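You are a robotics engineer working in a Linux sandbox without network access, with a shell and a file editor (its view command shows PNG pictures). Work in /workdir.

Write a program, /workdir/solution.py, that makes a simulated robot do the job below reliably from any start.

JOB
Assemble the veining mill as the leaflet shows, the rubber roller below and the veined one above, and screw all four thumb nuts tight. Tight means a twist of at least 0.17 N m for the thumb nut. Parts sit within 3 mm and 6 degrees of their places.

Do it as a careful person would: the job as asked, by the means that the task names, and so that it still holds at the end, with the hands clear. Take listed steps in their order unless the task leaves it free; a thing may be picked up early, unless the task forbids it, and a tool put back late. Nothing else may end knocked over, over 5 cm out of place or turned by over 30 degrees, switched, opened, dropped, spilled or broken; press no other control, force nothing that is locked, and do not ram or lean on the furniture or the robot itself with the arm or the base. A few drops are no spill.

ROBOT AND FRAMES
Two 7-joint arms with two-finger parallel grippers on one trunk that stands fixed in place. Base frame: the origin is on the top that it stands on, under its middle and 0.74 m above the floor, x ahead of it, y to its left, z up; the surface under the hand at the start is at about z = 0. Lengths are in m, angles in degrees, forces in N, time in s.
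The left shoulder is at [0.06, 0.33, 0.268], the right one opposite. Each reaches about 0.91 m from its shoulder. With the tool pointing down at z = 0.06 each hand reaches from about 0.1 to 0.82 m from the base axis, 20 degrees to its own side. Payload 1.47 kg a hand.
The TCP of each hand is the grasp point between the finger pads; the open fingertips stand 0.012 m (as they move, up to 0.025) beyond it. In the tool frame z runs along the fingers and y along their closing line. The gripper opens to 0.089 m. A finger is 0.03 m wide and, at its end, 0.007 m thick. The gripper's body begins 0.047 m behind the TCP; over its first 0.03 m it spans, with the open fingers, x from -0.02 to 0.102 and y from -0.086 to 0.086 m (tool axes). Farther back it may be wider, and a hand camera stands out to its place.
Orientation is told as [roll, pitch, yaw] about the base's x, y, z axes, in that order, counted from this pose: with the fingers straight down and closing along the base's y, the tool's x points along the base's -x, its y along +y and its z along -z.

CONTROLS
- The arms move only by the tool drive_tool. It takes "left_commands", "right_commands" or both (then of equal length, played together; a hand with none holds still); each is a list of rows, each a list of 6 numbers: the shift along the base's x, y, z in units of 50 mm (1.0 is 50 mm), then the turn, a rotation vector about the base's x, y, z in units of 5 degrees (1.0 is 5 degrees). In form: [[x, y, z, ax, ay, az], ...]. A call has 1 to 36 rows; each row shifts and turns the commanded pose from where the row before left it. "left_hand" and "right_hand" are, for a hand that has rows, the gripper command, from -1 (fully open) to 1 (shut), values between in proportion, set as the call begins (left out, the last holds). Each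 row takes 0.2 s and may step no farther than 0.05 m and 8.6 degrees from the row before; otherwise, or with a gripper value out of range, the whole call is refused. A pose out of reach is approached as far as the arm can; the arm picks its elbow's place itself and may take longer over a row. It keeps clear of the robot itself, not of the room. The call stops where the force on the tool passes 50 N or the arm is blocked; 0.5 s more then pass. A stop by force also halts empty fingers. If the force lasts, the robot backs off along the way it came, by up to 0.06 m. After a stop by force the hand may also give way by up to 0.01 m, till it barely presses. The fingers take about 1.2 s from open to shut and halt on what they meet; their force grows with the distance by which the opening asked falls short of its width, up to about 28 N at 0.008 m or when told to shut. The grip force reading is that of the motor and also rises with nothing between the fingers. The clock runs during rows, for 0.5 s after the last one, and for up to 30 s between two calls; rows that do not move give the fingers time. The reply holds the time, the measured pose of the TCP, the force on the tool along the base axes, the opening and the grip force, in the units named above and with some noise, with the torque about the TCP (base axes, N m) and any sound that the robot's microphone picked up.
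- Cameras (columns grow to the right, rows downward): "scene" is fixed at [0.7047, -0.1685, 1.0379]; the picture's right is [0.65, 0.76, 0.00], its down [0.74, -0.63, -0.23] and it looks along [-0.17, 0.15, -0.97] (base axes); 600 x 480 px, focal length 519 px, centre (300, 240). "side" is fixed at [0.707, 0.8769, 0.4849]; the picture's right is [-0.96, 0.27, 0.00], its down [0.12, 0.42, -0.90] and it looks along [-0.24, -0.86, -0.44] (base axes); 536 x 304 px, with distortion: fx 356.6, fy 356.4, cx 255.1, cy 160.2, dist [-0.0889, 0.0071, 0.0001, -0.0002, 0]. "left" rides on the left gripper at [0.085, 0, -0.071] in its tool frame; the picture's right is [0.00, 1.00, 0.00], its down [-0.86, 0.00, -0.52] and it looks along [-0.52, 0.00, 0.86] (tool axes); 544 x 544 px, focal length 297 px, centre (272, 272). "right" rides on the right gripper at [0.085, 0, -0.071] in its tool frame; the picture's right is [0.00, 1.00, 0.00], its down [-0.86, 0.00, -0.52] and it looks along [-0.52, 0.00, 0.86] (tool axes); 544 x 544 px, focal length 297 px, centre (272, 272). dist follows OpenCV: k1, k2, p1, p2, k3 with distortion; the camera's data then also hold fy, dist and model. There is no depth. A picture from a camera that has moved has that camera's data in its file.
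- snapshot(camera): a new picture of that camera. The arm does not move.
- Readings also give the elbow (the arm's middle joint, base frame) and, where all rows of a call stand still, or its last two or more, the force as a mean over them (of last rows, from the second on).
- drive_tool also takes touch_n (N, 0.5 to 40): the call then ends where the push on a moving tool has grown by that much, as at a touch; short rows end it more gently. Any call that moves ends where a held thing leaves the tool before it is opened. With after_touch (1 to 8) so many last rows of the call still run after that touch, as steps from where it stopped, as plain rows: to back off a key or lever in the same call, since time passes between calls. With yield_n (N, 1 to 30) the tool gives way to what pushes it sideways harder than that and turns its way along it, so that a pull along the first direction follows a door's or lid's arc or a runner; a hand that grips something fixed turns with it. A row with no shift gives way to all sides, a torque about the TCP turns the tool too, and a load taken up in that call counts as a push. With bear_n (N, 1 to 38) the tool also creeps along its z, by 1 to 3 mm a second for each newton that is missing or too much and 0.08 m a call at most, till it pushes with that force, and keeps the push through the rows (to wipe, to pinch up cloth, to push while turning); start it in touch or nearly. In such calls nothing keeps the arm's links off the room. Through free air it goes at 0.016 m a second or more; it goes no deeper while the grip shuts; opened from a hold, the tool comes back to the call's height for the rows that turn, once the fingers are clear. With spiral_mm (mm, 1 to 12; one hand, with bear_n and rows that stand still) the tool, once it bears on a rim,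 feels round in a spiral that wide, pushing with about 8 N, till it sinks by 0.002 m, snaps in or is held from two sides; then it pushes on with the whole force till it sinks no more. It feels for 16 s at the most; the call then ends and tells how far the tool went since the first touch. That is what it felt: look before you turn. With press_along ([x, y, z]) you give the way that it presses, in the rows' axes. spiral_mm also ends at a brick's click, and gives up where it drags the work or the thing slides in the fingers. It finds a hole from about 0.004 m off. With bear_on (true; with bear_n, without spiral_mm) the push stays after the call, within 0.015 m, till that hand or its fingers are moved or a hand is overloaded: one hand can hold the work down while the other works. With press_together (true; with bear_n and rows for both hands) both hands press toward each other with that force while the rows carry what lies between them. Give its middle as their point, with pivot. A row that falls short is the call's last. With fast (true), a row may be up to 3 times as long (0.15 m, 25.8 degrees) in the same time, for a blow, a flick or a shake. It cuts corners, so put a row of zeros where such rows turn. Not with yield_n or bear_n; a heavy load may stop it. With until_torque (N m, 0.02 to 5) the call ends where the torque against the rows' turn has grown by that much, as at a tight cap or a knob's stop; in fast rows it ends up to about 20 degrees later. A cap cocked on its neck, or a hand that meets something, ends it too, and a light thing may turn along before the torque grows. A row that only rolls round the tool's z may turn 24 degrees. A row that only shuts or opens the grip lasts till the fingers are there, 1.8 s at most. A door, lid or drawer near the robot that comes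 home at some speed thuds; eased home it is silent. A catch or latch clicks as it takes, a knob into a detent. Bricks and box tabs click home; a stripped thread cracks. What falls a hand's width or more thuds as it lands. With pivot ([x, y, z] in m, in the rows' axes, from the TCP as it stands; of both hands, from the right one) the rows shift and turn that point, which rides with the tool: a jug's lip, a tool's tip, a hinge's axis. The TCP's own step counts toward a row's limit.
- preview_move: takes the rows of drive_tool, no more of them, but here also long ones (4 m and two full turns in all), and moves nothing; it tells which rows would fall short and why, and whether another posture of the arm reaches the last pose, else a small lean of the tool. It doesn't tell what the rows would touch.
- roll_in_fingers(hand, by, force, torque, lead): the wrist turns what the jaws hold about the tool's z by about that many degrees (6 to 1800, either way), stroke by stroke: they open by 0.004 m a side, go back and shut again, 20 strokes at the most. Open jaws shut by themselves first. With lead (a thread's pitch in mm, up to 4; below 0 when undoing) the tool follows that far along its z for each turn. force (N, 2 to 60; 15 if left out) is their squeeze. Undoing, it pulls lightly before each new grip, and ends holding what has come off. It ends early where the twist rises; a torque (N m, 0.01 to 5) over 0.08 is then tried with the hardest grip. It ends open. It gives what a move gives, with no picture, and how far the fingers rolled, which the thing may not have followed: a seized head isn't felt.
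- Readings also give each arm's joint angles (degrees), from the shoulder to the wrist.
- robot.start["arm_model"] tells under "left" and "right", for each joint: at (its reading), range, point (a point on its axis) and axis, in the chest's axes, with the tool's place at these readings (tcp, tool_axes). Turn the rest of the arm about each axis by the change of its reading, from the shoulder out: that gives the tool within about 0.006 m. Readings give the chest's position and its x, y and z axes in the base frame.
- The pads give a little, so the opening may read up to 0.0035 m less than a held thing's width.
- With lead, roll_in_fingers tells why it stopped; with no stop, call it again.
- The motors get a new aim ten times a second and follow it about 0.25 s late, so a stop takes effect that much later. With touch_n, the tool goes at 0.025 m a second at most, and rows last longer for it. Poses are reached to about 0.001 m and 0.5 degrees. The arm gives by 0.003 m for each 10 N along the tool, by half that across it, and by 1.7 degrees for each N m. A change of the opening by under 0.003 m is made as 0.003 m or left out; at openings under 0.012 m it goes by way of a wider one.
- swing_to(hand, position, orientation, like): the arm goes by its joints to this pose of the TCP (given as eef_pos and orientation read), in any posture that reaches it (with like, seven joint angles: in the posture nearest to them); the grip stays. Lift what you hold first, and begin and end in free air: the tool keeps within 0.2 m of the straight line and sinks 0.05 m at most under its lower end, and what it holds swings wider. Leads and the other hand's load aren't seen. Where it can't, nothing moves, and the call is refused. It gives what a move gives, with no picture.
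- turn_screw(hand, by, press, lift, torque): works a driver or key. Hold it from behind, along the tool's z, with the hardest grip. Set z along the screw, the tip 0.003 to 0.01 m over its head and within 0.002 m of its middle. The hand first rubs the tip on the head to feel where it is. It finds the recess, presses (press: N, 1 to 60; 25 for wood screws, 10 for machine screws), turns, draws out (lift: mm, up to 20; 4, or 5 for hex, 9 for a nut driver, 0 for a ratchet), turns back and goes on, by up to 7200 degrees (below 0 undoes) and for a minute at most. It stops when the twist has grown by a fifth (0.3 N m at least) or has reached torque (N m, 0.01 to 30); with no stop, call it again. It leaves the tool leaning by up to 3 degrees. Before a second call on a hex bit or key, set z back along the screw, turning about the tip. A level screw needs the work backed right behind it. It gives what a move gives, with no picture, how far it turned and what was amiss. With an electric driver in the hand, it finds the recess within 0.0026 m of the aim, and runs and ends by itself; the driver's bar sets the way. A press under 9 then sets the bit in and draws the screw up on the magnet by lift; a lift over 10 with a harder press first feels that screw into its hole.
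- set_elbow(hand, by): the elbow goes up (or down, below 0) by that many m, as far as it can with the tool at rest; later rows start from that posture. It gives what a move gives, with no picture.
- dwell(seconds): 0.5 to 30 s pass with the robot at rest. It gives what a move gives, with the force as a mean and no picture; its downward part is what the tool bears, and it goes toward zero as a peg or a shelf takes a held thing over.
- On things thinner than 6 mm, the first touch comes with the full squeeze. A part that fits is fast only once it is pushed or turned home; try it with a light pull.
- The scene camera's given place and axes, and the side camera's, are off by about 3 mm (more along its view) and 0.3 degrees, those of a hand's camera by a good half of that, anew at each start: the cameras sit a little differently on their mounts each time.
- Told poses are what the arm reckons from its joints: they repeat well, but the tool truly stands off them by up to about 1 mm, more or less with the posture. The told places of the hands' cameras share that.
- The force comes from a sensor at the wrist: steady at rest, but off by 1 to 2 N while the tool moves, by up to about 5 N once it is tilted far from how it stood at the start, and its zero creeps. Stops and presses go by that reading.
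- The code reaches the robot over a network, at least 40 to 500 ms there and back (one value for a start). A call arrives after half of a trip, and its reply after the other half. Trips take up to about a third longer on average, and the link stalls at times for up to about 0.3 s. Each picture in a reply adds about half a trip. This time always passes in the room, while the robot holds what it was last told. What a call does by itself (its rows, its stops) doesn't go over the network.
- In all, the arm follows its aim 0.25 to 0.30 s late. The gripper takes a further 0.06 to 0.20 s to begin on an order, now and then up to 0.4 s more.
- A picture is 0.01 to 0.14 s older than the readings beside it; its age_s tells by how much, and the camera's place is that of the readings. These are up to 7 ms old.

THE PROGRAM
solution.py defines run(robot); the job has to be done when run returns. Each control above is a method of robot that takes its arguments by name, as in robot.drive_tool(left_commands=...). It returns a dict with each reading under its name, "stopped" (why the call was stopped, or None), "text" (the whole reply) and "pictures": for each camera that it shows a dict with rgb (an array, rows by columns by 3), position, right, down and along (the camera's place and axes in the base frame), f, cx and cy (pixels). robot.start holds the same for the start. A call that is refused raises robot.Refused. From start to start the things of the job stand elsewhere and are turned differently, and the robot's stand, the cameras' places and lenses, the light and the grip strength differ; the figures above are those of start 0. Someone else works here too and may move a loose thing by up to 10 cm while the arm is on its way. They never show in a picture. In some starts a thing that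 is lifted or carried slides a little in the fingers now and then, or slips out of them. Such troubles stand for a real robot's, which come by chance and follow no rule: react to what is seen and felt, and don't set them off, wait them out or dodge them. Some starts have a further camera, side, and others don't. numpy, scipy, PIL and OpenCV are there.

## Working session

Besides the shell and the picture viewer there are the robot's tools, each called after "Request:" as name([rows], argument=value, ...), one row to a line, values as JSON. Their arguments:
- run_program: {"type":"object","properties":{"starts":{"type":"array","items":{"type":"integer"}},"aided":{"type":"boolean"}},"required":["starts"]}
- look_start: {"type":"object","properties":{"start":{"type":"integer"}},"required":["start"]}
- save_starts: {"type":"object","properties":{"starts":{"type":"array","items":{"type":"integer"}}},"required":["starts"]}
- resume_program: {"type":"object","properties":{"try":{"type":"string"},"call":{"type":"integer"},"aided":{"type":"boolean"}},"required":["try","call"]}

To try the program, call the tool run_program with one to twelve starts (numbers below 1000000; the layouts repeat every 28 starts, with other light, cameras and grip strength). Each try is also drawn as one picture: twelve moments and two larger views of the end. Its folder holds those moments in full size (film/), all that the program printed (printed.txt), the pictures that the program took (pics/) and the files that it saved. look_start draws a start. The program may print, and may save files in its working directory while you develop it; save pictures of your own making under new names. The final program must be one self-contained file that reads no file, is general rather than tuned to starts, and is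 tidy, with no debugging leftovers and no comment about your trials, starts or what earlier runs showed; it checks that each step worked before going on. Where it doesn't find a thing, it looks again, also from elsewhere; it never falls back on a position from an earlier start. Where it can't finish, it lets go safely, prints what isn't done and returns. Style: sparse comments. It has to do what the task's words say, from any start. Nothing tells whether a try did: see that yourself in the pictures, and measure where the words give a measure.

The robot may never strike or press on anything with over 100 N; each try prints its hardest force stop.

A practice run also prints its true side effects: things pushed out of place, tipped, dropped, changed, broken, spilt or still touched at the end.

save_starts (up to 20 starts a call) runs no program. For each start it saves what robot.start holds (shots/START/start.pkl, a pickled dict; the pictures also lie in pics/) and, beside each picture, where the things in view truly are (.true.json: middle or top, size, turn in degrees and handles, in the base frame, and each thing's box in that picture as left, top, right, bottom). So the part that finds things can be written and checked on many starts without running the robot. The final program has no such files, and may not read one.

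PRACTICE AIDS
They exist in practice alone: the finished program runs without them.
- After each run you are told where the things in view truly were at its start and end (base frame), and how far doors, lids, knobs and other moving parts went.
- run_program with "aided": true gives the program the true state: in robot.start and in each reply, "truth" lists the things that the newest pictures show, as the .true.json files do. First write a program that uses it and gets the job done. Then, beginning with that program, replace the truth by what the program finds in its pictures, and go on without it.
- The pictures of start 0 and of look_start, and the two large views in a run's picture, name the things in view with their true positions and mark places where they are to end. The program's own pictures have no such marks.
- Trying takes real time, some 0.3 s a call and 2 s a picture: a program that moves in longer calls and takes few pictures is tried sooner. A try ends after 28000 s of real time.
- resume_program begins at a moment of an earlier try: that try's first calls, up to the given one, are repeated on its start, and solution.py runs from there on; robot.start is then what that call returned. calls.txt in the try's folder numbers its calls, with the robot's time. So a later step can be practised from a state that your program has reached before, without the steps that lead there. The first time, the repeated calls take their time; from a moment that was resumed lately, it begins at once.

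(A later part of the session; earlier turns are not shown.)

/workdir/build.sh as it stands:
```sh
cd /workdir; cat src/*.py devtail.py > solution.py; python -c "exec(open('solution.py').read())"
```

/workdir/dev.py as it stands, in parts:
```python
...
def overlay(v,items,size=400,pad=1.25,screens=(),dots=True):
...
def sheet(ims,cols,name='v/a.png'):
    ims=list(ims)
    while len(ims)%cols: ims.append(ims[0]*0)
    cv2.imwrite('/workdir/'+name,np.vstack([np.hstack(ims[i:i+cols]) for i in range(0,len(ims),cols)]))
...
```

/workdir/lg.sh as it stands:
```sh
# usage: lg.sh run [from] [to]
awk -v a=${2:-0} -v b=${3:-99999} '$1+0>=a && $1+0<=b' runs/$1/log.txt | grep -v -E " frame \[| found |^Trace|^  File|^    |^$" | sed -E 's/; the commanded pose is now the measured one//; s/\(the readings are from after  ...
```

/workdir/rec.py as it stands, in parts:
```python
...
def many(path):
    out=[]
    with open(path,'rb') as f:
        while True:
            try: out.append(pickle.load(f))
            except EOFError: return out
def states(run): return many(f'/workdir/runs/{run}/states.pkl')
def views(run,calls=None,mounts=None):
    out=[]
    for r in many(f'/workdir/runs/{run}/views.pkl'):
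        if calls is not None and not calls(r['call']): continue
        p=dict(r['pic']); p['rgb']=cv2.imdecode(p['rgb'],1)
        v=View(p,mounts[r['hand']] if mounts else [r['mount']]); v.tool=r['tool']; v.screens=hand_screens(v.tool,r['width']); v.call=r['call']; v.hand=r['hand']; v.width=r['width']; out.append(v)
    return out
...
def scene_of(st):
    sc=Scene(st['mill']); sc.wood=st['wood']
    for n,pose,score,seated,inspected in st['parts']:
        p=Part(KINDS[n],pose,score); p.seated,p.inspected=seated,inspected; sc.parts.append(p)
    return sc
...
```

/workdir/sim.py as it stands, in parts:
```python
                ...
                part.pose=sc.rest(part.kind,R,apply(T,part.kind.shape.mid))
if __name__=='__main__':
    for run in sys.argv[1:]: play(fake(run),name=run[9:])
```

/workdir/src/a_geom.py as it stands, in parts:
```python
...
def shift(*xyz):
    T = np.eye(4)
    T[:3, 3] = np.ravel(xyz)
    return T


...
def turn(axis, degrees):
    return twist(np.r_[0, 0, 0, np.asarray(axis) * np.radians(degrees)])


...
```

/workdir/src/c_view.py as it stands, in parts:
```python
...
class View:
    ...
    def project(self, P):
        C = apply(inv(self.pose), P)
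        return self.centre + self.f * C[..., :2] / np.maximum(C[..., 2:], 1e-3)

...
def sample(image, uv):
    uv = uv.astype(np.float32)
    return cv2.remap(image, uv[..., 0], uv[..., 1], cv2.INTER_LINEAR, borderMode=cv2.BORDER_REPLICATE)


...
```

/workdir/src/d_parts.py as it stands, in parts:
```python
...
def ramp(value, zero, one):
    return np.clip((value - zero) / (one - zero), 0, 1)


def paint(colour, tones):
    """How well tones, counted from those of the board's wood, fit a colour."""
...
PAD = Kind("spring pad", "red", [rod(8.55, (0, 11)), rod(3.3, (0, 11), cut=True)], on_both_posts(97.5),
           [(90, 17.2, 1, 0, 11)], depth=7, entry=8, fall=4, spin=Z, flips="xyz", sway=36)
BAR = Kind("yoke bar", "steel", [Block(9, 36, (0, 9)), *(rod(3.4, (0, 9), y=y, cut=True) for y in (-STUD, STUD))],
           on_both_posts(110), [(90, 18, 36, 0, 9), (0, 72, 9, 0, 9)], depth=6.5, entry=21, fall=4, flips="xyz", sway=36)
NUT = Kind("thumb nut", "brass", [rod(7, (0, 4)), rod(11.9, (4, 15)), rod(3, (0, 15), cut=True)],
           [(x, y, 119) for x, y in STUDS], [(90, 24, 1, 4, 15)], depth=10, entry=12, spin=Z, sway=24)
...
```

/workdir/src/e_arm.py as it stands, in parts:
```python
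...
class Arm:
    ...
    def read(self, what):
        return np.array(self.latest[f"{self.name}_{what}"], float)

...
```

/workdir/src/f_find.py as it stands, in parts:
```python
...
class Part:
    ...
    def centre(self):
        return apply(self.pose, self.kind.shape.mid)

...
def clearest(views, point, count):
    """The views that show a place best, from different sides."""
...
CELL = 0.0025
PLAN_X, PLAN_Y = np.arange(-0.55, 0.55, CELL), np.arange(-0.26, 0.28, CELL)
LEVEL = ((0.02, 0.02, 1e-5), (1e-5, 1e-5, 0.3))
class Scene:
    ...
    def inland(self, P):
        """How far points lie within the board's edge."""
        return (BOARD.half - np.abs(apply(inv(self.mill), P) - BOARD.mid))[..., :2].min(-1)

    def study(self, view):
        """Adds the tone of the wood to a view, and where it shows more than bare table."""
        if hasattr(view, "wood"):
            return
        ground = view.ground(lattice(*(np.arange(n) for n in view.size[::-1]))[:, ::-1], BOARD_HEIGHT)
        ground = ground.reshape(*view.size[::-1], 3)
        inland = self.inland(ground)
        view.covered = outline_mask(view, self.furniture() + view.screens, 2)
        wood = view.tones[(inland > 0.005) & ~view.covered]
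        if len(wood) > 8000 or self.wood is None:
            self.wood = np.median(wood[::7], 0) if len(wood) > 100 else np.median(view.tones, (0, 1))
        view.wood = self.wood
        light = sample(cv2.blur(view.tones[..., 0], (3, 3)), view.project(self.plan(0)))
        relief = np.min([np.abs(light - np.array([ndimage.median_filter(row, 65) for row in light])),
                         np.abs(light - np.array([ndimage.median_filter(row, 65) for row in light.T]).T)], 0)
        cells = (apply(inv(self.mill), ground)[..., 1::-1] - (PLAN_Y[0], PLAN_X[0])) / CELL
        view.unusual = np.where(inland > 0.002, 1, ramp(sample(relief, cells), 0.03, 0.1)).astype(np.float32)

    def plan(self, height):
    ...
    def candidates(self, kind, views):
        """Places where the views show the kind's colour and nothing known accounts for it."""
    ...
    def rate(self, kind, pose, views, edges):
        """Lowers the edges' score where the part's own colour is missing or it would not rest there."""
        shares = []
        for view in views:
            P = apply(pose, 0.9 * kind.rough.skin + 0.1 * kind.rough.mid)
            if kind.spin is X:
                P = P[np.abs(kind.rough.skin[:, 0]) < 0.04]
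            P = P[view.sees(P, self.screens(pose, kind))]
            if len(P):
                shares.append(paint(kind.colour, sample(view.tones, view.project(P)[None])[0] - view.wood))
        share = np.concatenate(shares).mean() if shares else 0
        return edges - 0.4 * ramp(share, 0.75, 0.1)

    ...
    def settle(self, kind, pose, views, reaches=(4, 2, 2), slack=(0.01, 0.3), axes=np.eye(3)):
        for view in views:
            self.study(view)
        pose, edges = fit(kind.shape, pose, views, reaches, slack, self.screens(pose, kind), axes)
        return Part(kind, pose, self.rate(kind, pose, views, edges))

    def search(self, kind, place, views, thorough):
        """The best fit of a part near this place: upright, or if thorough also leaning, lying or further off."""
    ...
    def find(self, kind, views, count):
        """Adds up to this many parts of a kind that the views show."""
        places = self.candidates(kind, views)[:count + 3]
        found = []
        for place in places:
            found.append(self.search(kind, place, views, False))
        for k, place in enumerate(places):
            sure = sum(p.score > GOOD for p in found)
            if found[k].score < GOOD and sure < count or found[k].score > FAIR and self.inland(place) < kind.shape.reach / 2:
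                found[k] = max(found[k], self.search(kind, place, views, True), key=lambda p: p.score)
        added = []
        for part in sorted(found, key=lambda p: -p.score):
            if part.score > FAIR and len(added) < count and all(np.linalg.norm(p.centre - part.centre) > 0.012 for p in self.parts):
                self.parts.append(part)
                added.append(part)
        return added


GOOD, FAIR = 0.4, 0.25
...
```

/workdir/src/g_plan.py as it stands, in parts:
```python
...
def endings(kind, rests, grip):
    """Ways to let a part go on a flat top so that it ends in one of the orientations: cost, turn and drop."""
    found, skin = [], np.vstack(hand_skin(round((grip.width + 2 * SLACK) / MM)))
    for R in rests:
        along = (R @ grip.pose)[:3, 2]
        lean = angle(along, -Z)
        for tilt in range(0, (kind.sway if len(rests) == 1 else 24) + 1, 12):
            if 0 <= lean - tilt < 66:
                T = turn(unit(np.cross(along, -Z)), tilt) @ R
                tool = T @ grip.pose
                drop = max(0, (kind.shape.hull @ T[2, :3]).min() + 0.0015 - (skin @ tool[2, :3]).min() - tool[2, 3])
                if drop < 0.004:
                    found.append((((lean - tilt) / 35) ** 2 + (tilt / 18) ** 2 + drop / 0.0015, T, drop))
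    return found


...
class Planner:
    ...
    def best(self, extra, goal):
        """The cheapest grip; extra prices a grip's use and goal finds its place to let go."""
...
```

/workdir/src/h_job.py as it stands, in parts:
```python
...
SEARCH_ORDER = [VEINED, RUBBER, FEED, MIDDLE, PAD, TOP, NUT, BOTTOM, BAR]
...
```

```bash
cd /workdir && sed -i 's/\[(90, 17.2, 1, 0, 11)\]/[(90, 17.5, 1, 0, 11)]/' src/d_parts.py && sed -i 's|(tilt / 18) \*\* 2|tilt / 12|' src/g_plan.py && grep found runs/021_start59/log.txt | cut -c1-90 | tail -12; cat > t.py <<'E'
exec(open('/workdir/rec.py').read())
run='021_start59'; st=states(run)[0]; sc=scene_of(st); M={h:[st['arms'][h][0]] for h in('left','right')}
V=views(run,lambda c:c<=st['calls'],M)
sc.parts=[p for p in sc.parts if p.kind is not BAR]
ims=[]
for pl in sc.candidates(BAR,V)[:6]:
    a=sc.search(BAR,pl,V,False); b=sc.search(BAR,pl,V,True); print(pl,a.centre,round(a.score,2),b.centre,round(b.score,2))
T=shift(0.322,0.403,0.009)@turn(Z,-30)
for T in (T,shift(0.305,0.296,0.009)@turn(Z,-73)):
    vs=clearest(V,T[:3,3],4); p=sc.settle(BAR,T,vs); print(p.centre,p.score)
    ims+=[overlay(v,[(BAR.shape,p.pose)],300,dots=False) for v in vs]
sheet(ims,4)
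E
OMP_NUM_THREADS=1 python t.py
```

```text
  81  131.7 found middle bearing [0.5366 0.0522 0.03  ] 0 0.59 True 
  81  131.7 found spring pad [0.4972 0.3196 0.0145] 0 0.78 True 
  81  131.7 found spring pad [0.4454 0.4451 0.0081] 88 0.73 False 
  81  131.7 found top bearing [0.3988 0.1609 0.02  ] 0 0.6 True 
  81  131.7 found top bearing [0.634 0.203 0.02 ] 0 0.58 True 
  81  131.7 found thumb nut [0.3161 0.2269 0.0165] 0 0.75 True 
  81  131.7 found thumb nut [0.331  0.1739 0.0165] 0 0.75 True 
  81  131.7 found thumb nut [0.5399 0.236  0.0165] 0 0.71 True 
  81  131.7 found thumb nut [0.4514 0.3305 0.0165] 0 0.7 True 
  81  131.7 found bottom bearing [0.4121 0.3878 0.022 ] 0 0.5 True 
  81  131.7 found bottom bearing [0.6066 0.3907 0.0219] 179 0.38 False 
  81  131.7 found yoke bar [0.3223 0.4025 0.0135] 0 0.49 True 
[0.6199 0.1368 0.0153] [0.6231 0.1696 0.0135] 0.08 [0.6231 0.1569 0.0258] 0.1
[0.6227 0.3268 0.0153] [0.6247 0.3022 0.01  ] 0.09 [0.6235 0.3557 0.0229] 0.14
[0.6226 0.2818 0.0153] [0.6249 0.2608 0.0085] 0.12 [0.6246 0.2608 0.0113] 0.12
[0.5777 0.3269 0.0153] [0.5823 0.3471 0.0093] 0.03 [0.576  0.3254 0.0741] 0.08
[0.3229 0.4098 0.0153] [0.3212 0.4037 0.0132] 0.51 [0.3211 0.4037 0.0132] 0.52
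[0.5725 0.2044 0.0153] [0.5659 0.1939 0.0105] -0.01 [0.5611 0.2136 0.0149] -0.06
[0.3213 0.4035 0.0136] 0.4886473319835145
[0.304  0.2968 0.0131] 0.5277977792404924
```

View /workdir/v/a.png

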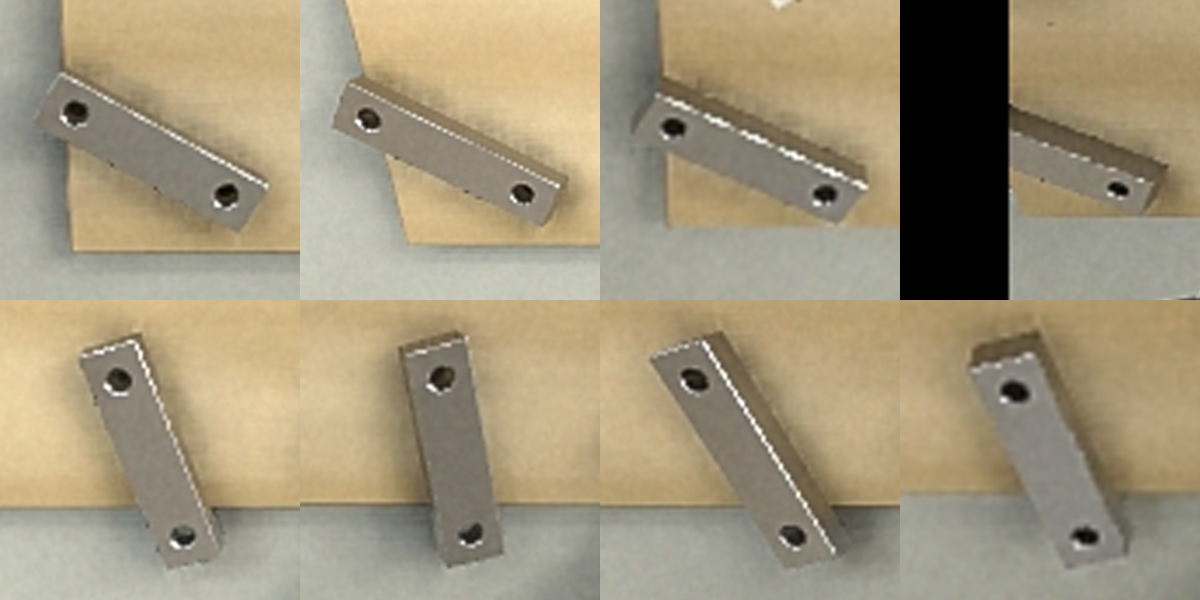

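```bash
cd /workdir && cat > t.py <<'E'
exec(open('/workdir/rec.py').read())
run='021_start59'; st=states(run)[0]; sc=scene_of(st); M={h:[st['arms'][h][0]] for h in('left','right')}
V=views(run,lambda c:c<=st['calls'],M)
sc.parts=[p for p in sc.parts if p.kind is not BAR]
C=sc.candidates(BAR,V); print(np.array(C)[:,:2].round(2).tolist())
ims=[]
for v in V[9:15]:
    im=v.rgb[:,:,::-1].copy(); m=paint('steel',v.tones-v.wood)*v.unusual
    im[...,2]=np.clip(im[...,2]*(1-0.5*m),0,255)
    for k,c in enumerate(C): cv2.putText(im,str(k),tuple(v.project(c).astype(int)),0,0.6,(0,0,255),2)
    ims.append(cv2.resize(im,(420,420))); print(v.wood)
sheet(ims,3)
E
OMP_NUM_THREADS=1 python t.py
```

```text
[[0.62, 0.14], [0.62, 0.33], [0.62, 0.28], [0.58, 0.33], [0.32, 0.41], [0.57, 0.2], [0.58, 0.28], [0.62, -0.03], [0.61, -0.12], [0.3, 0.3], [0.15, 0.26], [0.44, 0.44], [0.15, -0.3], [0.15, 0.33], [0.54, 0.44], [0.51, 0.44], [0.68, -0.41], [0.55, -0.1], [0.48, -0.26], [0.26, -0.22]]
[5.3479 0.0659 0.1854]
[5.3283 0.0587 0.1793]
[5.3173 0.0607 0.1819]
[5.3858 0.0711 0.1931]
[5.2459 0.069  0.1901]
[5.2419 0.065  0.1866]
```

View /workdir/v/a.png

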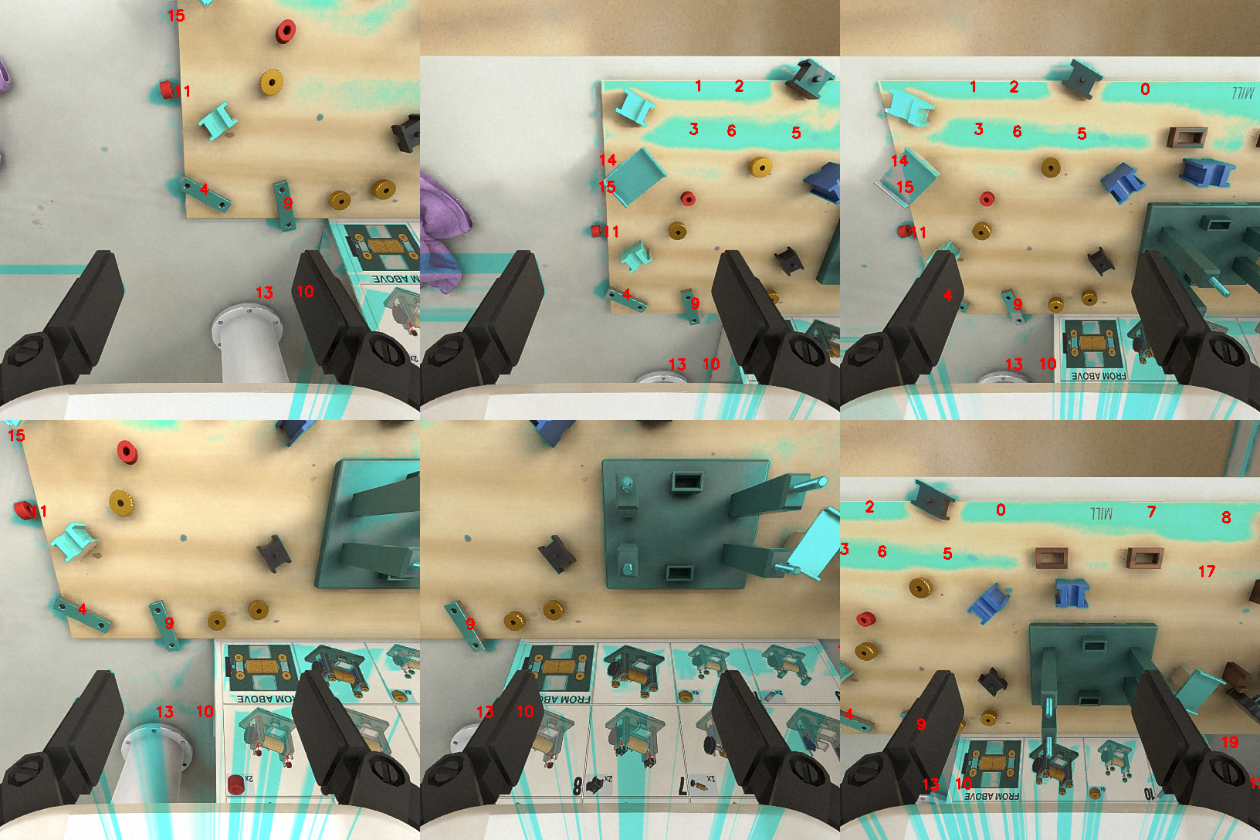

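```bash
cd /workdir && python - <<'E'
def sub(f,a,b,n=1):
    s=open(f).read(); assert s.count(a)>=1,(f,a); assert n!=1 or s.count(a)==1,(f,a,s.count(a)); open(f,'w').write(s.replace(a,b))
f='src/f_find.py'
sub(f,'''and where it shows more than bare table."""''','''and where it shows more than bare table or glare."""''')
sub(f,"""        view.unusual = np.where(inland > 0.002, 1, ramp(sample(relief, cells), 0.03, 0.1)).astype(np.float32)
""","""        contrast = np.linalg.norm(cv2.morphologyEx(view.tones, cv2.MORPH_GRADIENT, np.ones((3, 3))), axis=2)
        near_edge = ramp(cv2.dilate(cv2.blur(contrast, (3, 3)) * (inland > 0.006), np.ones((21, 21))), 0.05, 0.12)
        view.unusual = np.where(inland > 0.002, 0.3 + 0.7 * near_edge, ramp(sample(relief, cells), 0.03, 0.1)).astype(np.float32)
""")
sub(f,"""        places = self.candidates(kind, views)[:count + 3]
        found = []
        for place in places:
            found.append(self.search(kind, place, views, False))
        for k, place in enumerate(places):
            sure = sum(p.score > GOOD for p in found)
            if found[k].score < GOOD and sure < count or found[k].score > FAIR and self.inland(place) < kind.shape.reach / 2:
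                found[k] = max(found[k], self.search(kind, place, views, True), key=lambda p: p.score)
        added = []
        for part in sorted(found, key=lambda p: -p.score):
            if part.score > FAIR and len(added) < count and all(np.linalg.norm(p.centre - part.centre) > 0.012 for p in self.parts):
                self.parts.append(part)
                added.append(part)
        return added
""","""        def best(least):
            kept = []
            for part in sorted(found, key=lambda p: -p.score):
                if part.score > least and all(np.linalg.norm(p.centre - part.centre) > 0.012 for p in self.parts + kept):
                    kept.append(part)
            return kept[:count]

        places, found = self.candidates(kind, views)[:count + 8] if count else [], []
        for place in places:
            if len(found) <= count + 1 or len(best(GOOD)) < count:
                found.append(self.search(kind, place, views, False))
        for k, (place, part) in enumerate(zip(places[:count + 4], found)):
            if part.score < GOOD and len(best(GOOD)) < count or part.score > FAIR and self.inland(place) < kind.shape.reach / 2:
                found[k] = max(part, self.search(kind, place, views, True), key=lambda p: p.score)
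        added = best(FAIR)
        self.parts += added
        return added
""")
E
cat > ev.py <<'E'
exec(open('/workdir/rec.py').read())
def truths(run,upto):
    T=[]
    for r in many(f'/workdir/runs/{run}/views.pkl'):
        if r['call']>upto or not r['truth']: continue
        L=r['truth']; L=L['things'] if isinstance(L,dict) else L
        for t in L:
            T=[u for u in T if not(u['name']==t['name'] and np.linalg.norm(np.subtract(u['centre'],t['centre']))<0.015)]+[t]
    return T
if __name__=='__main__':
  for run in sys.argv[1:]:
    st=states(run)[0]; sc=scene_of(st); M={h:[st['arms'][h][0]] for h in('left','right')}
    V=views(run,lambda c:c<=st['calls'],M); sc.parts=[]; Tr=truths(run,st['calls']); t0=time.time(); line=f'{run} truth {len(Tr)}: '
    for k in SEARCH_ORDER:
        C=sc.candidates(k,V); got=sc.find(k,V,len(k.seats))
        ranks=[int(np.argmin([np.linalg.norm((c-p.centre)[:2]) for c in C])) for p in got]
        if len(got)<len(k.seats): line+=f' MISSING {k.name}'
        if ranks and max(ranks)>=len(k.seats): line+=f' | {k.name} ranks {ranks}'
        for p in got:
            d=min([np.linalg.norm(p.centre-t['centre']) for t in Tr if t['name']==k.name],default=9)
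            if p.score<0.38 or 0.0035<d<9 and (k is not NUT or d<0.02): line+=f' | {k.name} {p.centre[:2].round(2)} s{p.score:.2f} t{p.tilt:.0f} {d*1e3:.0f}mm'
    print(line,f'{time.time()-t0:.0f}s',flush=True)
E
(OMP_NUM_THREADS=1 python ev.py 021_start{57,58,59,60,61,63} 019_start{1,3} > o1.txt 2>&1 &  OMP_NUM_THREADS=1 python ev.py 021_start{66,67,68,70,71,72} 019_start{7,21} > o2.txt 2>&1; wait); cat o1.txt o2.txt
```

```text
Traceback (most recent call last):
  File "/workdir/ev.py", line 15, in <module>
    C=sc.candidates(k,V); got=sc.find(k,V,len(k.seats))
                              ~~~~~~~^^^^^^^^^^^^^^^^^^
  File "/workdir/src/f_find.py", line 218, in find
    found.append(self.search(kind, place, views, False))
                 ~~~~~~~~~~~^^^^^^^^^^^^^^^^^^^^^^^^^^^
  File "/workdir/src/f_find.py", line 184, in search
    tries = [fit(kind.rough, pose, views[:3], (reach, reach // 2 + 1), ((0.01, 0.01, 0.003), 0.25), screens) for pose in seeds]
             ~~~^^^^^^^^^^^^^^^^^^^^^^^^^^^^^^^^^^^^^^^^^^^^^^^^^^^^^^^^^^^^^^^^^^^^^^^^^^^^^^^^^^^^^^^^^^^^
  File "/workdir/src/c_view.py", line 126, in fit
    sets = [e for e in (Edges(v, shape, pose, reach, screens) for v in views) if e.count]
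                       ^^^^^^^^^^^^^^^^^^^^^^^^^^^^^^^^^^^^^^^^^^^^^^^^^^^^^^
  File "/workdir/src/c_view.py", line 126, in <genexpr>
    sets = [e for e in (Edges(v, shape, pose, reach, screens) for v in views) if e.count]
                        ~~~~~^^^^^^^^^^^^^^^^^^^^^^^^^^^^^^^^
  File "/workdir/src/c_view.py", line 75, in __init__
    P, T, N, contour = shape.outline(apply(inv(pose), view.eye))
                       ~~~~~~~~~~~~~^^^^^^^^^^^^^^^^^^^^^^^^^^^^
  File "/workdir/src/b_shape.py", line 121, in outline
    P, T = line(b.mid + b.radius * n, b.along, b.length, self.step)
           ~~~~^^^^^^^^^^^^^^^^^^^^^^^^^^^^^^^^^^^^^^^^^^^^^^^^^^^^
TypeError: 'str' object is not callable
Traceback (most recent call last):
  File "/workdir/ev.py", line 15, in <module>
    C=sc.candidates(k,V); got=sc.find(k,V,len(k.seats))
                              ~~~~~~~^^^^^^^^^^^^^^^^^^
  File "/workdir/src/f_find.py", line 218, in find
    found.append(self.search(kind, place, views, False))
                 ~~~~~~~~~~~^^^^^^^^^^^^^^^^^^^^^^^^^^^
  File "/workdir/src/f_find.py", line 184, in search
    tries = [fit(kind.rough, pose, views[:3], (reach, reach // 2 + 1), ((0.01, 0.01, 0.003), 0.25), screens) for pose in seeds]
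             ~~~^^^^^^^^^^^^^^^^^^^^^^^^^^^^^^^^^^^^^^^^^^^^^^^^^^^^^^^^^^^^^^^^^^^^^^^^^^^^^^^^^^^^^^^^^^^^
  File "/workdir/src/c_view.py", line 126, in fit
    sets = [e for e in (Edges(v, shape, pose, reach, screens) for v in views) if e.count]
                       ^^^^^^^^^^^^^^^^^^^^^^^^^^^^^^^^^^^^^^^^^^^^^^^^^^^^^^
  File "/workdir/src/c_view.py", line 126, in <genexpr>
    sets = [e for e in (Edges(v, shape, pose, reach, screens) for v in views) if e.count]
                        ~~~~~^^^^^^^^^^^^^^^^^^^^^^^^^^^^^^^^
  File "/workdir/src/c_view.py", line 75, in __init__
    P, T, N, contour = shape.outline(apply(inv(pose), view.eye))
                       ~~~~~~~~~~~~~^^^^^^^^^^^^^^^^^^^^^^^^^^^^
  File "/workdir/src/b_shape.py", line 121, in outline
    P, T = line(b.mid + b.radius * n, b.along, b.length, self.step)
           ~~~~^^^^^^^^^^^^^^^^^^^^^^^^^^^^^^^^^^^^^^^^^^^^^^^^^^^^
TypeError: 'str' object is not callable
```

```bash
cd /workdir && sed -i 's/\bline\b/msg/g' ev.py && (OMP_NUM_THREADS=1 timeout 560 python ev.py 021_start{57,58,59,60,61,63} 019_start{1,3} > o1.txt 2>&1 &  OMP_NUM_THREADS=1 timeout 560 python ev.py 021_start{66,67,68,70,71,72} 019_start{7,21} > o2.txt 2>&1; wait); cat o1.txt o2.txt | tail -30
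```

```text
021_start57 truth 16:  | yoke bar [0.3  0.44] s0.30 t12 1mm 53s
021_start58 truth 16:  20s
021_start59 truth 16:  | bottom bearing [0.61 0.39] s0.38 t178 1mm 41s
021_start60 truth 16:  25s
021_start61 truth 16:  | bottom bearing ranks [0, 2] | bottom bearing [0.63 0.05] s0.27 t2 2mm | yoke bar [0.63 0.4 ] s0.25 t1 2mm 56s
021_start63 truth 16:  | veined roller [ 0.41 -0.23] s0.37 t0 1mm | rubber roller [ 0.49 -0.32] s0.36 t0 1mm | bottom bearing [ 0.59 -0.12] s0.38 t0 1mm 90s
019_start1 truth 0:  | yoke bar ranks [0, 4] | yoke bar [0.28 0.31] s0.29 t47 9000mm 53s
019_start3 truth 0:  29s
021_start66 truth 16:  | bottom bearing [ 0.63 -0.02] s0.38 t1 2mm 47s
021_start67 truth 16:  26s
021_start68 truth 16:  | feed plate [ 0.55 -0.02] s0.45 t2 4mm | feed plate [0.62 0.12] s0.37 t1 3mm | yoke bar ranks [0, 5] | yoke bar [ 0.69 -0.4 ] s0.41 t74 601mm 58s
021_start70 truth 16:  45s
021_start71 truth 16:  39s
021_start72 truth 16:  32s
019_start7 truth 0:  27s
019_start21 truth 0:  | yoke bar ranks [0, 2] 28s
```

```bash
cd /workdir && sed -i 's/np.arange(-0.26, 0.28, CELL)/np.arange(-0.245, 0.28, CELL)/' src/f_find.py && sed -i "s/Lowers the edges' score where the part's own colour is missing or it would not rest there./Lowers the edges' score where the part's own colour is missing./" src/f_find.py && sh build.sh
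```

```text
(no output)
```

Request:
run_program(starts=[1,59,63,21], aided=true)

```text
start 1: the program ran to its end; ended at 875 s after 541 calls; force stops 1, the hardest at 57 N; side effects: none; picture: runs/024_start1/film.png
truly, at the start (base frame, m): feed plate middle [0.626, -0.137, 0.036], turned -62.0 degrees; bottom bearing middle [0.619, 0.334, 0.022], turned -180.0 degrees; middle bearing middle [0.523, 0.379, 0.03], turned 65.0 degrees; top bearing middle [0.346, 0.434, 0.017], turned -150.0 degrees; spring pad middle [0.382, 0.352, 0.015], turned -80.0 degrees; yoke bar middle [0.518, 0.048, 0.014], turned 172.0 degrees; feed plate middle [0.355, 0.265, 0.036], turned 115.0 degrees; bottom bearing middle [0.278, 0.266, 0.02], turned 136.0 degrees; middle bearing middle [0.275, 0.339, 0.026], turned 67.0 degrees; top bearing middle [0.611, 0.219, 0.02], turned 171.0 degrees; spring pad middle [0.451, 0.339, 0.015], turned 101.0 degrees; yoke bar middle [0.298, 0.437, 0.012], turned -12.0 degrees; rubber roller middle [0.535, -0.245, 0.033], turned 90.0 degrees; veined roller middle [0.373, -0.303, 0.033], turned 99.0 degrees; thumb nut middle [0.455, 0.444, 0.012], turned 176.0 degrees; thumb nut middle [0.645, 0.038, 0.009], turned 35.0 degrees
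truly, at the end (base frame, m): feed plate middle [0.382, 0.021, 0.05], turned 90.0 degrees; bottom bearing middle [0.426, -0.038, 0.036], turned 90.0 degrees; middle bearing middle [0.523, 0.379, 0.03], turned 65.0 degrees; top bearing middle [0.346, 0.434, 0.017], turned -149.0 degrees; spring pad middle [0.382, 0.352, 0.015], turned -80.0 degrees; yoke bar middle [0.518, 0.048, 0.014], turned 172.0 degrees; feed plate middle [0.47, 0.02, 0.05], turned 90.0 degrees; bottom bearing middle [0.253, 0.295, 0.012], turned -120.0 degrees; middle bearing middle [0.407, 0.259, 0.03], turned 67.0 degrees; top bearing middle [0.611, 0.219, 0.02], turned 171.0 degrees; spring pad middle [0.451, 0.339, 0.015], turned 101.0 degrees; yoke bar middle [0.298, 0.438, 0.012], turned -12.0 degrees; rubber roller middle [0.536, -0.245, 0.033], turned 90.0 degrees; veined roller middle [0.374, -0.303, 0.033], turned 99.0 degrees; thumb nut middle [0.455, 0.444, 0.012], turned 176.0 degrees; thumb nut middle [0.645, 0.038, 0.009], turned 35.0 degrees
undone ['1 x bottom bearing not fitted', '1 x rubber roller not fitted', '2 x middle bearing not fitted', '1 x veined roller not fitted', '2 x top bearing not fitted', '2 x spring pad not fitted', '2 x yoke bar not fitted', '4 x thumb nut not fitted']
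l(self,kind,seat)
                                                            ~~~~~~~~^^^^^^^^^^^^^^^^
  File "solution.py", line 1541, in install
    raise Trouble(f"a {kind.name} could not be fitted: {reason}")
<run_path>.Trouble: a bottom bearing could not be fitted: the part is not where it was

start 59: the program ran to its end; ended at 1763 s after 550 calls; force stops 0; side effects: none; picture: runs/024_start59/film.png
truly, at the start (base frame, m): feed plate middle [0.411, -0.114, 0.036], turned -24.0 degrees; bottom bearing middle [0.606, 0.391, 0.022], turned -27.0 degrees; middle bearing middle [0.524, 0.15, 0.03], turned -138.0 degrees; top bearing middle [0.634, 0.203, 0.02], turned -27.0 degrees; spring pad middle [0.497, 0.32, 0.015], turned 43.0 degrees; yoke bar middle [0.305, 0.296, 0.014], turned -73.0 degrees; feed plate middle [0.536, 0.392, 0.036], turned -49.0 degrees; bottom bearing middle [0.412, 0.388, 0.022], turned 36.0 degrees; middle bearing middle [0.537, 0.052, 0.03], turned -1.0 degrees; top bearing middle [0.399, 0.161, 0.02], turned -54.0 degrees; spring pad middle [0.445, 0.445, 0.008], turned 12.0 degrees; yoke bar middle [0.322, 0.403, 0.014], turned -30.0 degrees; rubber roller middle [0.594, -0.243, 0.029], turned 67.0 degrees; veined roller middle [0.428, -0.261, 0.033], turned 136.0 degrees; thumb nut middle [0.331, 0.174, 0.017], turned 51.0 degrees; thumb nut middle [0.451, 0.331, 0.017], turned -121.0 degrees
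truly, at the end (base frame, m): feed plate middle [0.468, 0.02, 0.05], turned 90.0 degrees; bottom bearing middle [0.425, 0.078, 0.036], turned -90.0 degrees; middle bearing middle [0.425, 0.078, 0.07], turned -90.0 degrees; top bearing middle [0.425, 0.078, 0.102], turned -90.0 degrees; spring pad middle [0.425, -0.038, 0.112], turned 17.0 degrees; yoke bar middle [0.425, -0.039, 0.123], turned -90.0 degrees; feed plate middle [0.381, 0.02, 0.05], turned -90.0 degrees; bottom bearing middle [0.424, -0.038, 0.036], turned -90.0 degrees; middle bearing middle [0.425, -0.039, 0.07], turned -90.0 degrees; top bearing middle [0.425, -0.038, 0.102], turned -90.0 degrees; spring pad middle [0.424, 0.078, 0.112], turned 16.0 degrees; yoke bar middle [0.425, 0.078, 0.123], turned -90.0 degrees; rubber roller middle [0.424, 0.02, 0.049], turned 90.0 degrees; veined roller middle [0.425, 0.032, 0.091], turned 90.0 degrees; thumb nut middle [0.399, -0.038, 0.135], turned -13.0 degrees; thumb nut middle [0.399, 0.078, 0.135], turned 71.0 degrees
undone []

start 63: the program ran to its end; ended at 2139 s after 1214 calls; force stops 0; side effects: none; picture: runs/024_start63/film.png
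truly, at the start (base frame, m): feed plate middle [0.626, -0.023, 0.036], turned 104.0 degrees; bottom bearing middle [0.59, -0.123, 0.022], turned -52.0 degrees; middle bearing middle [0.535, -0.021, 0.03], turned 117.0 degrees; top bearing middle [0.579, 0.265, 0.02], turned -17.0 degrees; spring pad middle [0.31, 0.023, 0.015], turned -18.0 degrees; yoke bar middle [0.448, 0.376, 0.014], turned 178.0 degrees; feed plate middle [0.6, 0.063, 0.036], turned 167.0 degrees; bottom bearing middle [0.336, 0.239, 0.022], turned -53.0 degrees; middle bearing middle [0.547, 0.13, 0.03], turned -9.0 degrees; top bearing middle [0.486, 0.379, 0.02], turned -179.0 degrees; spring pad middle [0.632, 0.326, 0.015], turned 47.0 degrees; yoke bar middle [0.386, 0.441, 0.009], turned 37.0 degrees; rubber roller middle [0.486, -0.324, 0.029], turned -87.0 degrees; veined roller middle [0.415, -0.234, 0.043], turned 90.0 degrees; thumb nut middle [0.517, 0.187, 0.017], turned -138.0 degrees; thumb nut middle [0.448, 0.187, 0.017], turned -58.0 degrees
truly, at the end (base frame, m): feed plate middle [0.383, 0.018, 0.05], turned 90.0 degrees; bottom bearing middle [0.427, 0.077, 0.036], turned 90.0 degrees; middle bearing middle [0.427, 0.077, 0.07], turned 90.0 degrees; top bearing middle [0.427, 0.077, 0.102], turned -90.0 degrees; spring pad middle [0.427, 0.076, 0.112], turned 0.0 degrees; yoke bar middle [0.427, -0.04, 0.124], turned -90.0 degrees; feed plate middle [0.471, 0.019, 0.05], turned 90.0 degrees; bottom bearing middle [0.427, -0.04, 0.036], turned -90.0 degrees; middle bearing middle [0.427, -0.04, 0.07], turned -90.0 degrees; top bearing middle [0.427, -0.039, 0.102], turned 90.0 degrees; spring pad middle [0.427, -0.04, 0.112], turned -22.0 degrees; yoke bar middle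 [0.426, 0.077, 0.124], turned -89.0 degrees; rubber roller middle [0.426, 0.019, 0.049], turned -90.0 degrees; veined roller middle [0.427, 0.031, 0.091], turned 90.0 degrees; thumb nut middle [0.527, 0.178, 0.017], turned -142.0 degrees; thumb nut middle [0.446, 0.179, 0.017], turned -59.0 degrees
undone ['4 x thumb nut not fitted']
rn _install(self,kind,seat)
                                                            ~~~~~~~~^^^^^^^^^^^^^^^^
  File "solution.py", line 1541, in install
    raise Trouble(f"a {kind.name} could not be fitted: {reason}")
<run_path>.Trouble: a thumb nut could not be fitted: the part does not go in

start 21: the program ran to its end; ended at 1864 s after 685 calls; force stops 0; side effects: none; picture: runs/024_start21/film.png
truly, at the start (base frame, m): feed plate middle [0.541, -0.056, 0.036], turned 125.0 degrees; bottom bearing middle [0.382, -0.103, 0.022], turned -132.0 degrees; middle bearing middle [0.615, 0.055, 0.03], turned -34.0 degrees; top bearing middle [0.658, 0.374, 0.012], turned -143.0 degrees; spring pad middle [0.536, 0.383, 0.015], turned 150.0 degrees; yoke bar middle [0.289, 0.311, 0.014], turned 4.0 degrees; feed plate middle [0.544, 0.116, 0.036], turned 68.0 degrees; bottom bearing middle [0.642, -0.022, 0.02], turned -139.0 degrees; middle bearing middle [0.443, 0.365, 0.03], turned -174.0 degrees; top bearing middle [0.323, -0.027, 0.02], turned -164.0 degrees; spring pad middle [0.354, 0.13, 0.015], turned -23.0 degrees; yoke bar middle [0.483, 0.228, 0.014], turned 98.0 degrees; rubber roller middle [0.581, -0.245, 0.029], turned 167.0 degrees; veined roller middle [0.365, -0.262, 0.033], turned -167.0 degrees; thumb nut middle [0.327, 0.219, 0.017], turned 51.0 degrees; thumb nut middle [0.552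, 0.313, 0.017], turned 103.0 degrees
truly, at the end (base frame, m): feed plate middle [0.381, 0.02, 0.05], turned 90.0 degrees; bottom bearing middle [0.425, -0.038, 0.036], turned -90.0 degrees; middle bearing middle [0.425, 0.078, 0.07], turned 90.0 degrees; top bearing middle [0.425, 0.078, 0.102], turned -90.0 degrees; spring pad middle [0.425, 0.078, 0.112], turned 109.0 degrees; yoke bar middle [0.425, 0.078, 0.123], turned -90.0 degrees; feed plate middle [0.469, 0.019, 0.05], turned 90.0 degrees; bottom bearing middle [0.425, 0.078, 0.036], turned -90.0 degrees; middle bearing middle [0.424, -0.039, 0.07], turned -90.0 degrees; top bearing middle [0.424, -0.039, 0.102], turned -90.0 degrees; spring pad middle [0.424, -0.038, 0.112], turned -129.0 degrees; yoke bar middle [0.424, -0.039, 0.123], turned 89.0 degrees; rubber roller middle [0.425, 0.02, 0.049], turned 90.0 degrees; veined roller middle [0.424, 0.032, 0.091], turned 90.0 degrees; thumb nut middle [0.399, -0.038, 0.135], turned 32.0 degrees; thumb nut middle [0.451, 0.078, 0.135], turned 6.0 degrees
undone []
```

```bash
cd /workdir; for r in runs/024_*; do echo "## $r"; W=170 sh lg.sh ${r#runs/} | grep -E "trouble|STOP|END|SOUND|again|detour|False \(|Error"; done
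```

```text
## runs/024_start1
 90 146.8 STOP stopped in row 6 (right hand): the held thing left the tool 
 90 146.8 trouble the arm was stopped on its way 
 211 310.6 trouble the part does not go in 
 313 450.5 trouble the part does not go in 
 357 530.1 trouble the part is not where it was 
 379 573.0 STOP stopped in row 9 (right hand): the held thing left the tool 
 379 573.0 trouble the arm was stopped on its way 
 476 714.6 detour middle bearing 1 ('left',2.3,[280.2,337.6,60.1,-179.9,9.2,-23],[422.1,253.1,60.5,180,30,-23.1]) 
 491 760.9 detour yoke bar 1 ('left',6.3,[275.9,307.2,28.5,-179.1,26.5,0.6],[495.9,240,28.9,180,-8,0.2]) 
 496 772.8 trouble the part is not where it was 
 496 772.8 detour yoke bar 1 ('right',10.5,[272.1,307.2,25.4,179.1,-16.5,-179.5],[497.9,235.4,28.2,-180,6,-149.8]) 
 500 782.2 STOP stopped in row 1 (right hand): the arm was blocked (upper arm on something outside) 
 500 782.2 trouble the arm did not get there (stopped in row 1 (right hand): the arm was blocked (upper arm on something outside)) 
 500 782.2 detour yoke bar 1 ('left',10.3,[275.9,307.2,28.5,-179.1,26.5,0.6],[495.9,240,28.9,180,-8,0.2]) 
 505 796.8 trouble the part is not where it was 
 505 796.8 detour yoke bar 1 ('right',11.1,[269.9,307.2,25.3,-179.2,6.5,0.3],[497,220,30.2,180,-4,0.2]) 
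 511 809.2 trouble the part is not where it was 
 511 809.2 detour yoke bar 1 ('right',11.7,[275.3,307.1,29,179.2,3.5,-179.8],[499.3,236.2,32.4,-180,26,-149.8]) 
 517 822.4 trouble the part is not where it was 
 517 822.4 detour yoke bar 1 ('right',12,[279.3,307.2,29.2,-179.2,-3.5,0.2],[501.9,240,34.2,180,-26,0.2]) 
 522 833.4 trouble the part is not where it was 
 522 833.4 detour yoke bar 1 ('right',14.5,[272.1,307.2,25.4,179.1,-16.5,-179.5],[497.9,235.4,28.2,-180,6,-149.8]) 
 532 852.8 trouble the fingers missed the part 
 532 852.8 detour yoke bar 1 ('right',16,[279.5,311.1,29.2,-179.2,-3.5,0.1],[501.9,240,34.2,180,-26,0.2]) 
 535 861.3 STOP stopped in row 26 (left hand): the force on the tool passed its limit at 57 N (hand on the other arm) 
 535 861.3 trouble the arm did not get there (stopped in row 26 (left hand): the force on the tool passed its limit at 57 N (hand on the other arm)) 
 535 861.3 detour yoke bar 1 ('right',16,[279.5,311.1,29.2,179.2,3.5,-179.9],[502.4,238,34.2,-180,26,-149.8]) 
 539 869.6 trouble the part is not where it was 
 541 875.1 END ['1 x bottom bearing not fitted','1 x rubber roller not fitted','2 x middle bearing not fitted','1 x veined roller not fitted','2 x top bearing not fitted'
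## runs/024_start21
 90 149.2 STOP stopped in row 5 (right hand): the held thing left the tool 
 90 149.2 trouble the arm was stopped on its way 
 148 240.7 trouble the part is not where it was 
 203 333.8 seated again [-1,-1.2,1.3,0.1,0.4,-0] [0.57,0.57,0.57,0.56,0.56,0.06,-0.06,-0.05,-0.05,-0.22,-0.26,-0.27,-0.3,-0.3,-0.31,-0.28,-0.29,-0.32,-0.31,-0.31,-0.28,-0
 239 402.3 trouble the part is not where it was 
 328 555.4 plan top bearing False ('left',2.9,0.052,[319.3,-28.2,39.1,180,-10,16.2],[-3.9,0,30.1,180,-10,-0],[341.6,-121.3,39.1,180,-10,16.2]) 
 389 661.1 plan top bearing False ('left',10.1,0.052,[641.2,377.9,34.4,179.6,-49.6,-14.3],[-23,0,23,180,40,180],[465.1,354.7,38.8,180,28,-14.6]) 
 415 719.4 detour top bearing 4 ('left',4.4,[453.9,359.1,42,-179.7,27.2,-14.1],[435.4,369.8,40.8,180,-30,-44.3]) 
 441 771.9 plan top bearing False ('left',7.7,0.052,[453.4,352,43.4,179.9,30.8,-44.2],[-23.2,0,21.4,180,-60,-0],[430.9,374.1,37.6,180,-48,-44.1]) 
 685 1864.4 END [] 124.104099032 
## runs/024_start59
 151 298.4 seated again [-0.1,0,0.6,0,-0.2,0.3] [0.63,0.63,0.63,0.63,0.13,0.06,0.05,0.05,0.03,-0.16,-0.22,-0.21,-0.27,-0.31,-0.29,-0.28,-0.28,-0.3,-0.33,-0.29,-0.28,-0.24
 329 656.2 plan spring pad False ('left',5.8,0.034,[444,452.5,30.9,180,39.1,101.9],[-0,-22.2,13.7,180,-50,90],[527.6,346.8,38.4,-180,-14,101.9]) 
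 482 1284.9 SOUND ['heard: thud'] 
 482 1284.9 STOP stopped in row 11 (left hand): the held thing left the tool 
 482 1284.9 trouble the arm was stopped on its way 
 550 1762.3 END [] 93.332340743 
## runs/024_start63
 202 314.2 trouble the part does not go in 
 252 402.2 seated again [-0.3,1,1,-0.3,0.4,-0.5] [0.55,0.55,0.54,0.54,0.54,0.04,-0.07,-0.08,-0.14,-0.22,-0.22,-0.26,-0.29,-0.3,-0.29,-0.29,-0.28,-0.31,-0.29,-0.31,-0.27,-
 449 722.2 plan yoke bar False ('left',9.3,0.088,[386.6,446.8,25.4,179.9,19.6,87.4],[-16.6,0,10.5,180,-70,-0],[444.6,330.3,32.5,180,-34,87.4]) 
 510 847.2 STOP the arm was blocked (upper arm on something outside) 
 537 995.4 seated again [0.1,-0,3.6,1.2,-0,0] [0.61,0.62,0.16,0.2,-0.1] <o052>
 537 995.4 trouble the part is not in its place 
 537 995.4 plan thumb nut False ('left',0,0.04,[517.1,187.2,39,180,-0,-82.9],[-0,-0,30,-180,0,-90],[525.2,180.2,39,180,0,-82.9]) 
 552 1051.9 plan thumb nut False ('left',0,0.04,[448.4,186.9,39,180,0,-43.2],[0,0,30,180,0,90],[445.2,180.1,39,180,0,-43.2]) 
 670 1280.2 trouble the part does not go in 
 770 1451.6 trouble the part does not go in 
 870 1610.2 trouble the part does not go in 
 936 1704.8 trouble the part does not go in 
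1036 1854.2 trouble the part does not go in 
1102 1951.4 trouble the part does not go in 
1204 2121.8 trouble the part does not go in 
1214 2139.2 END ['4 x thumb nut not fitted'] 319.324130001 
```

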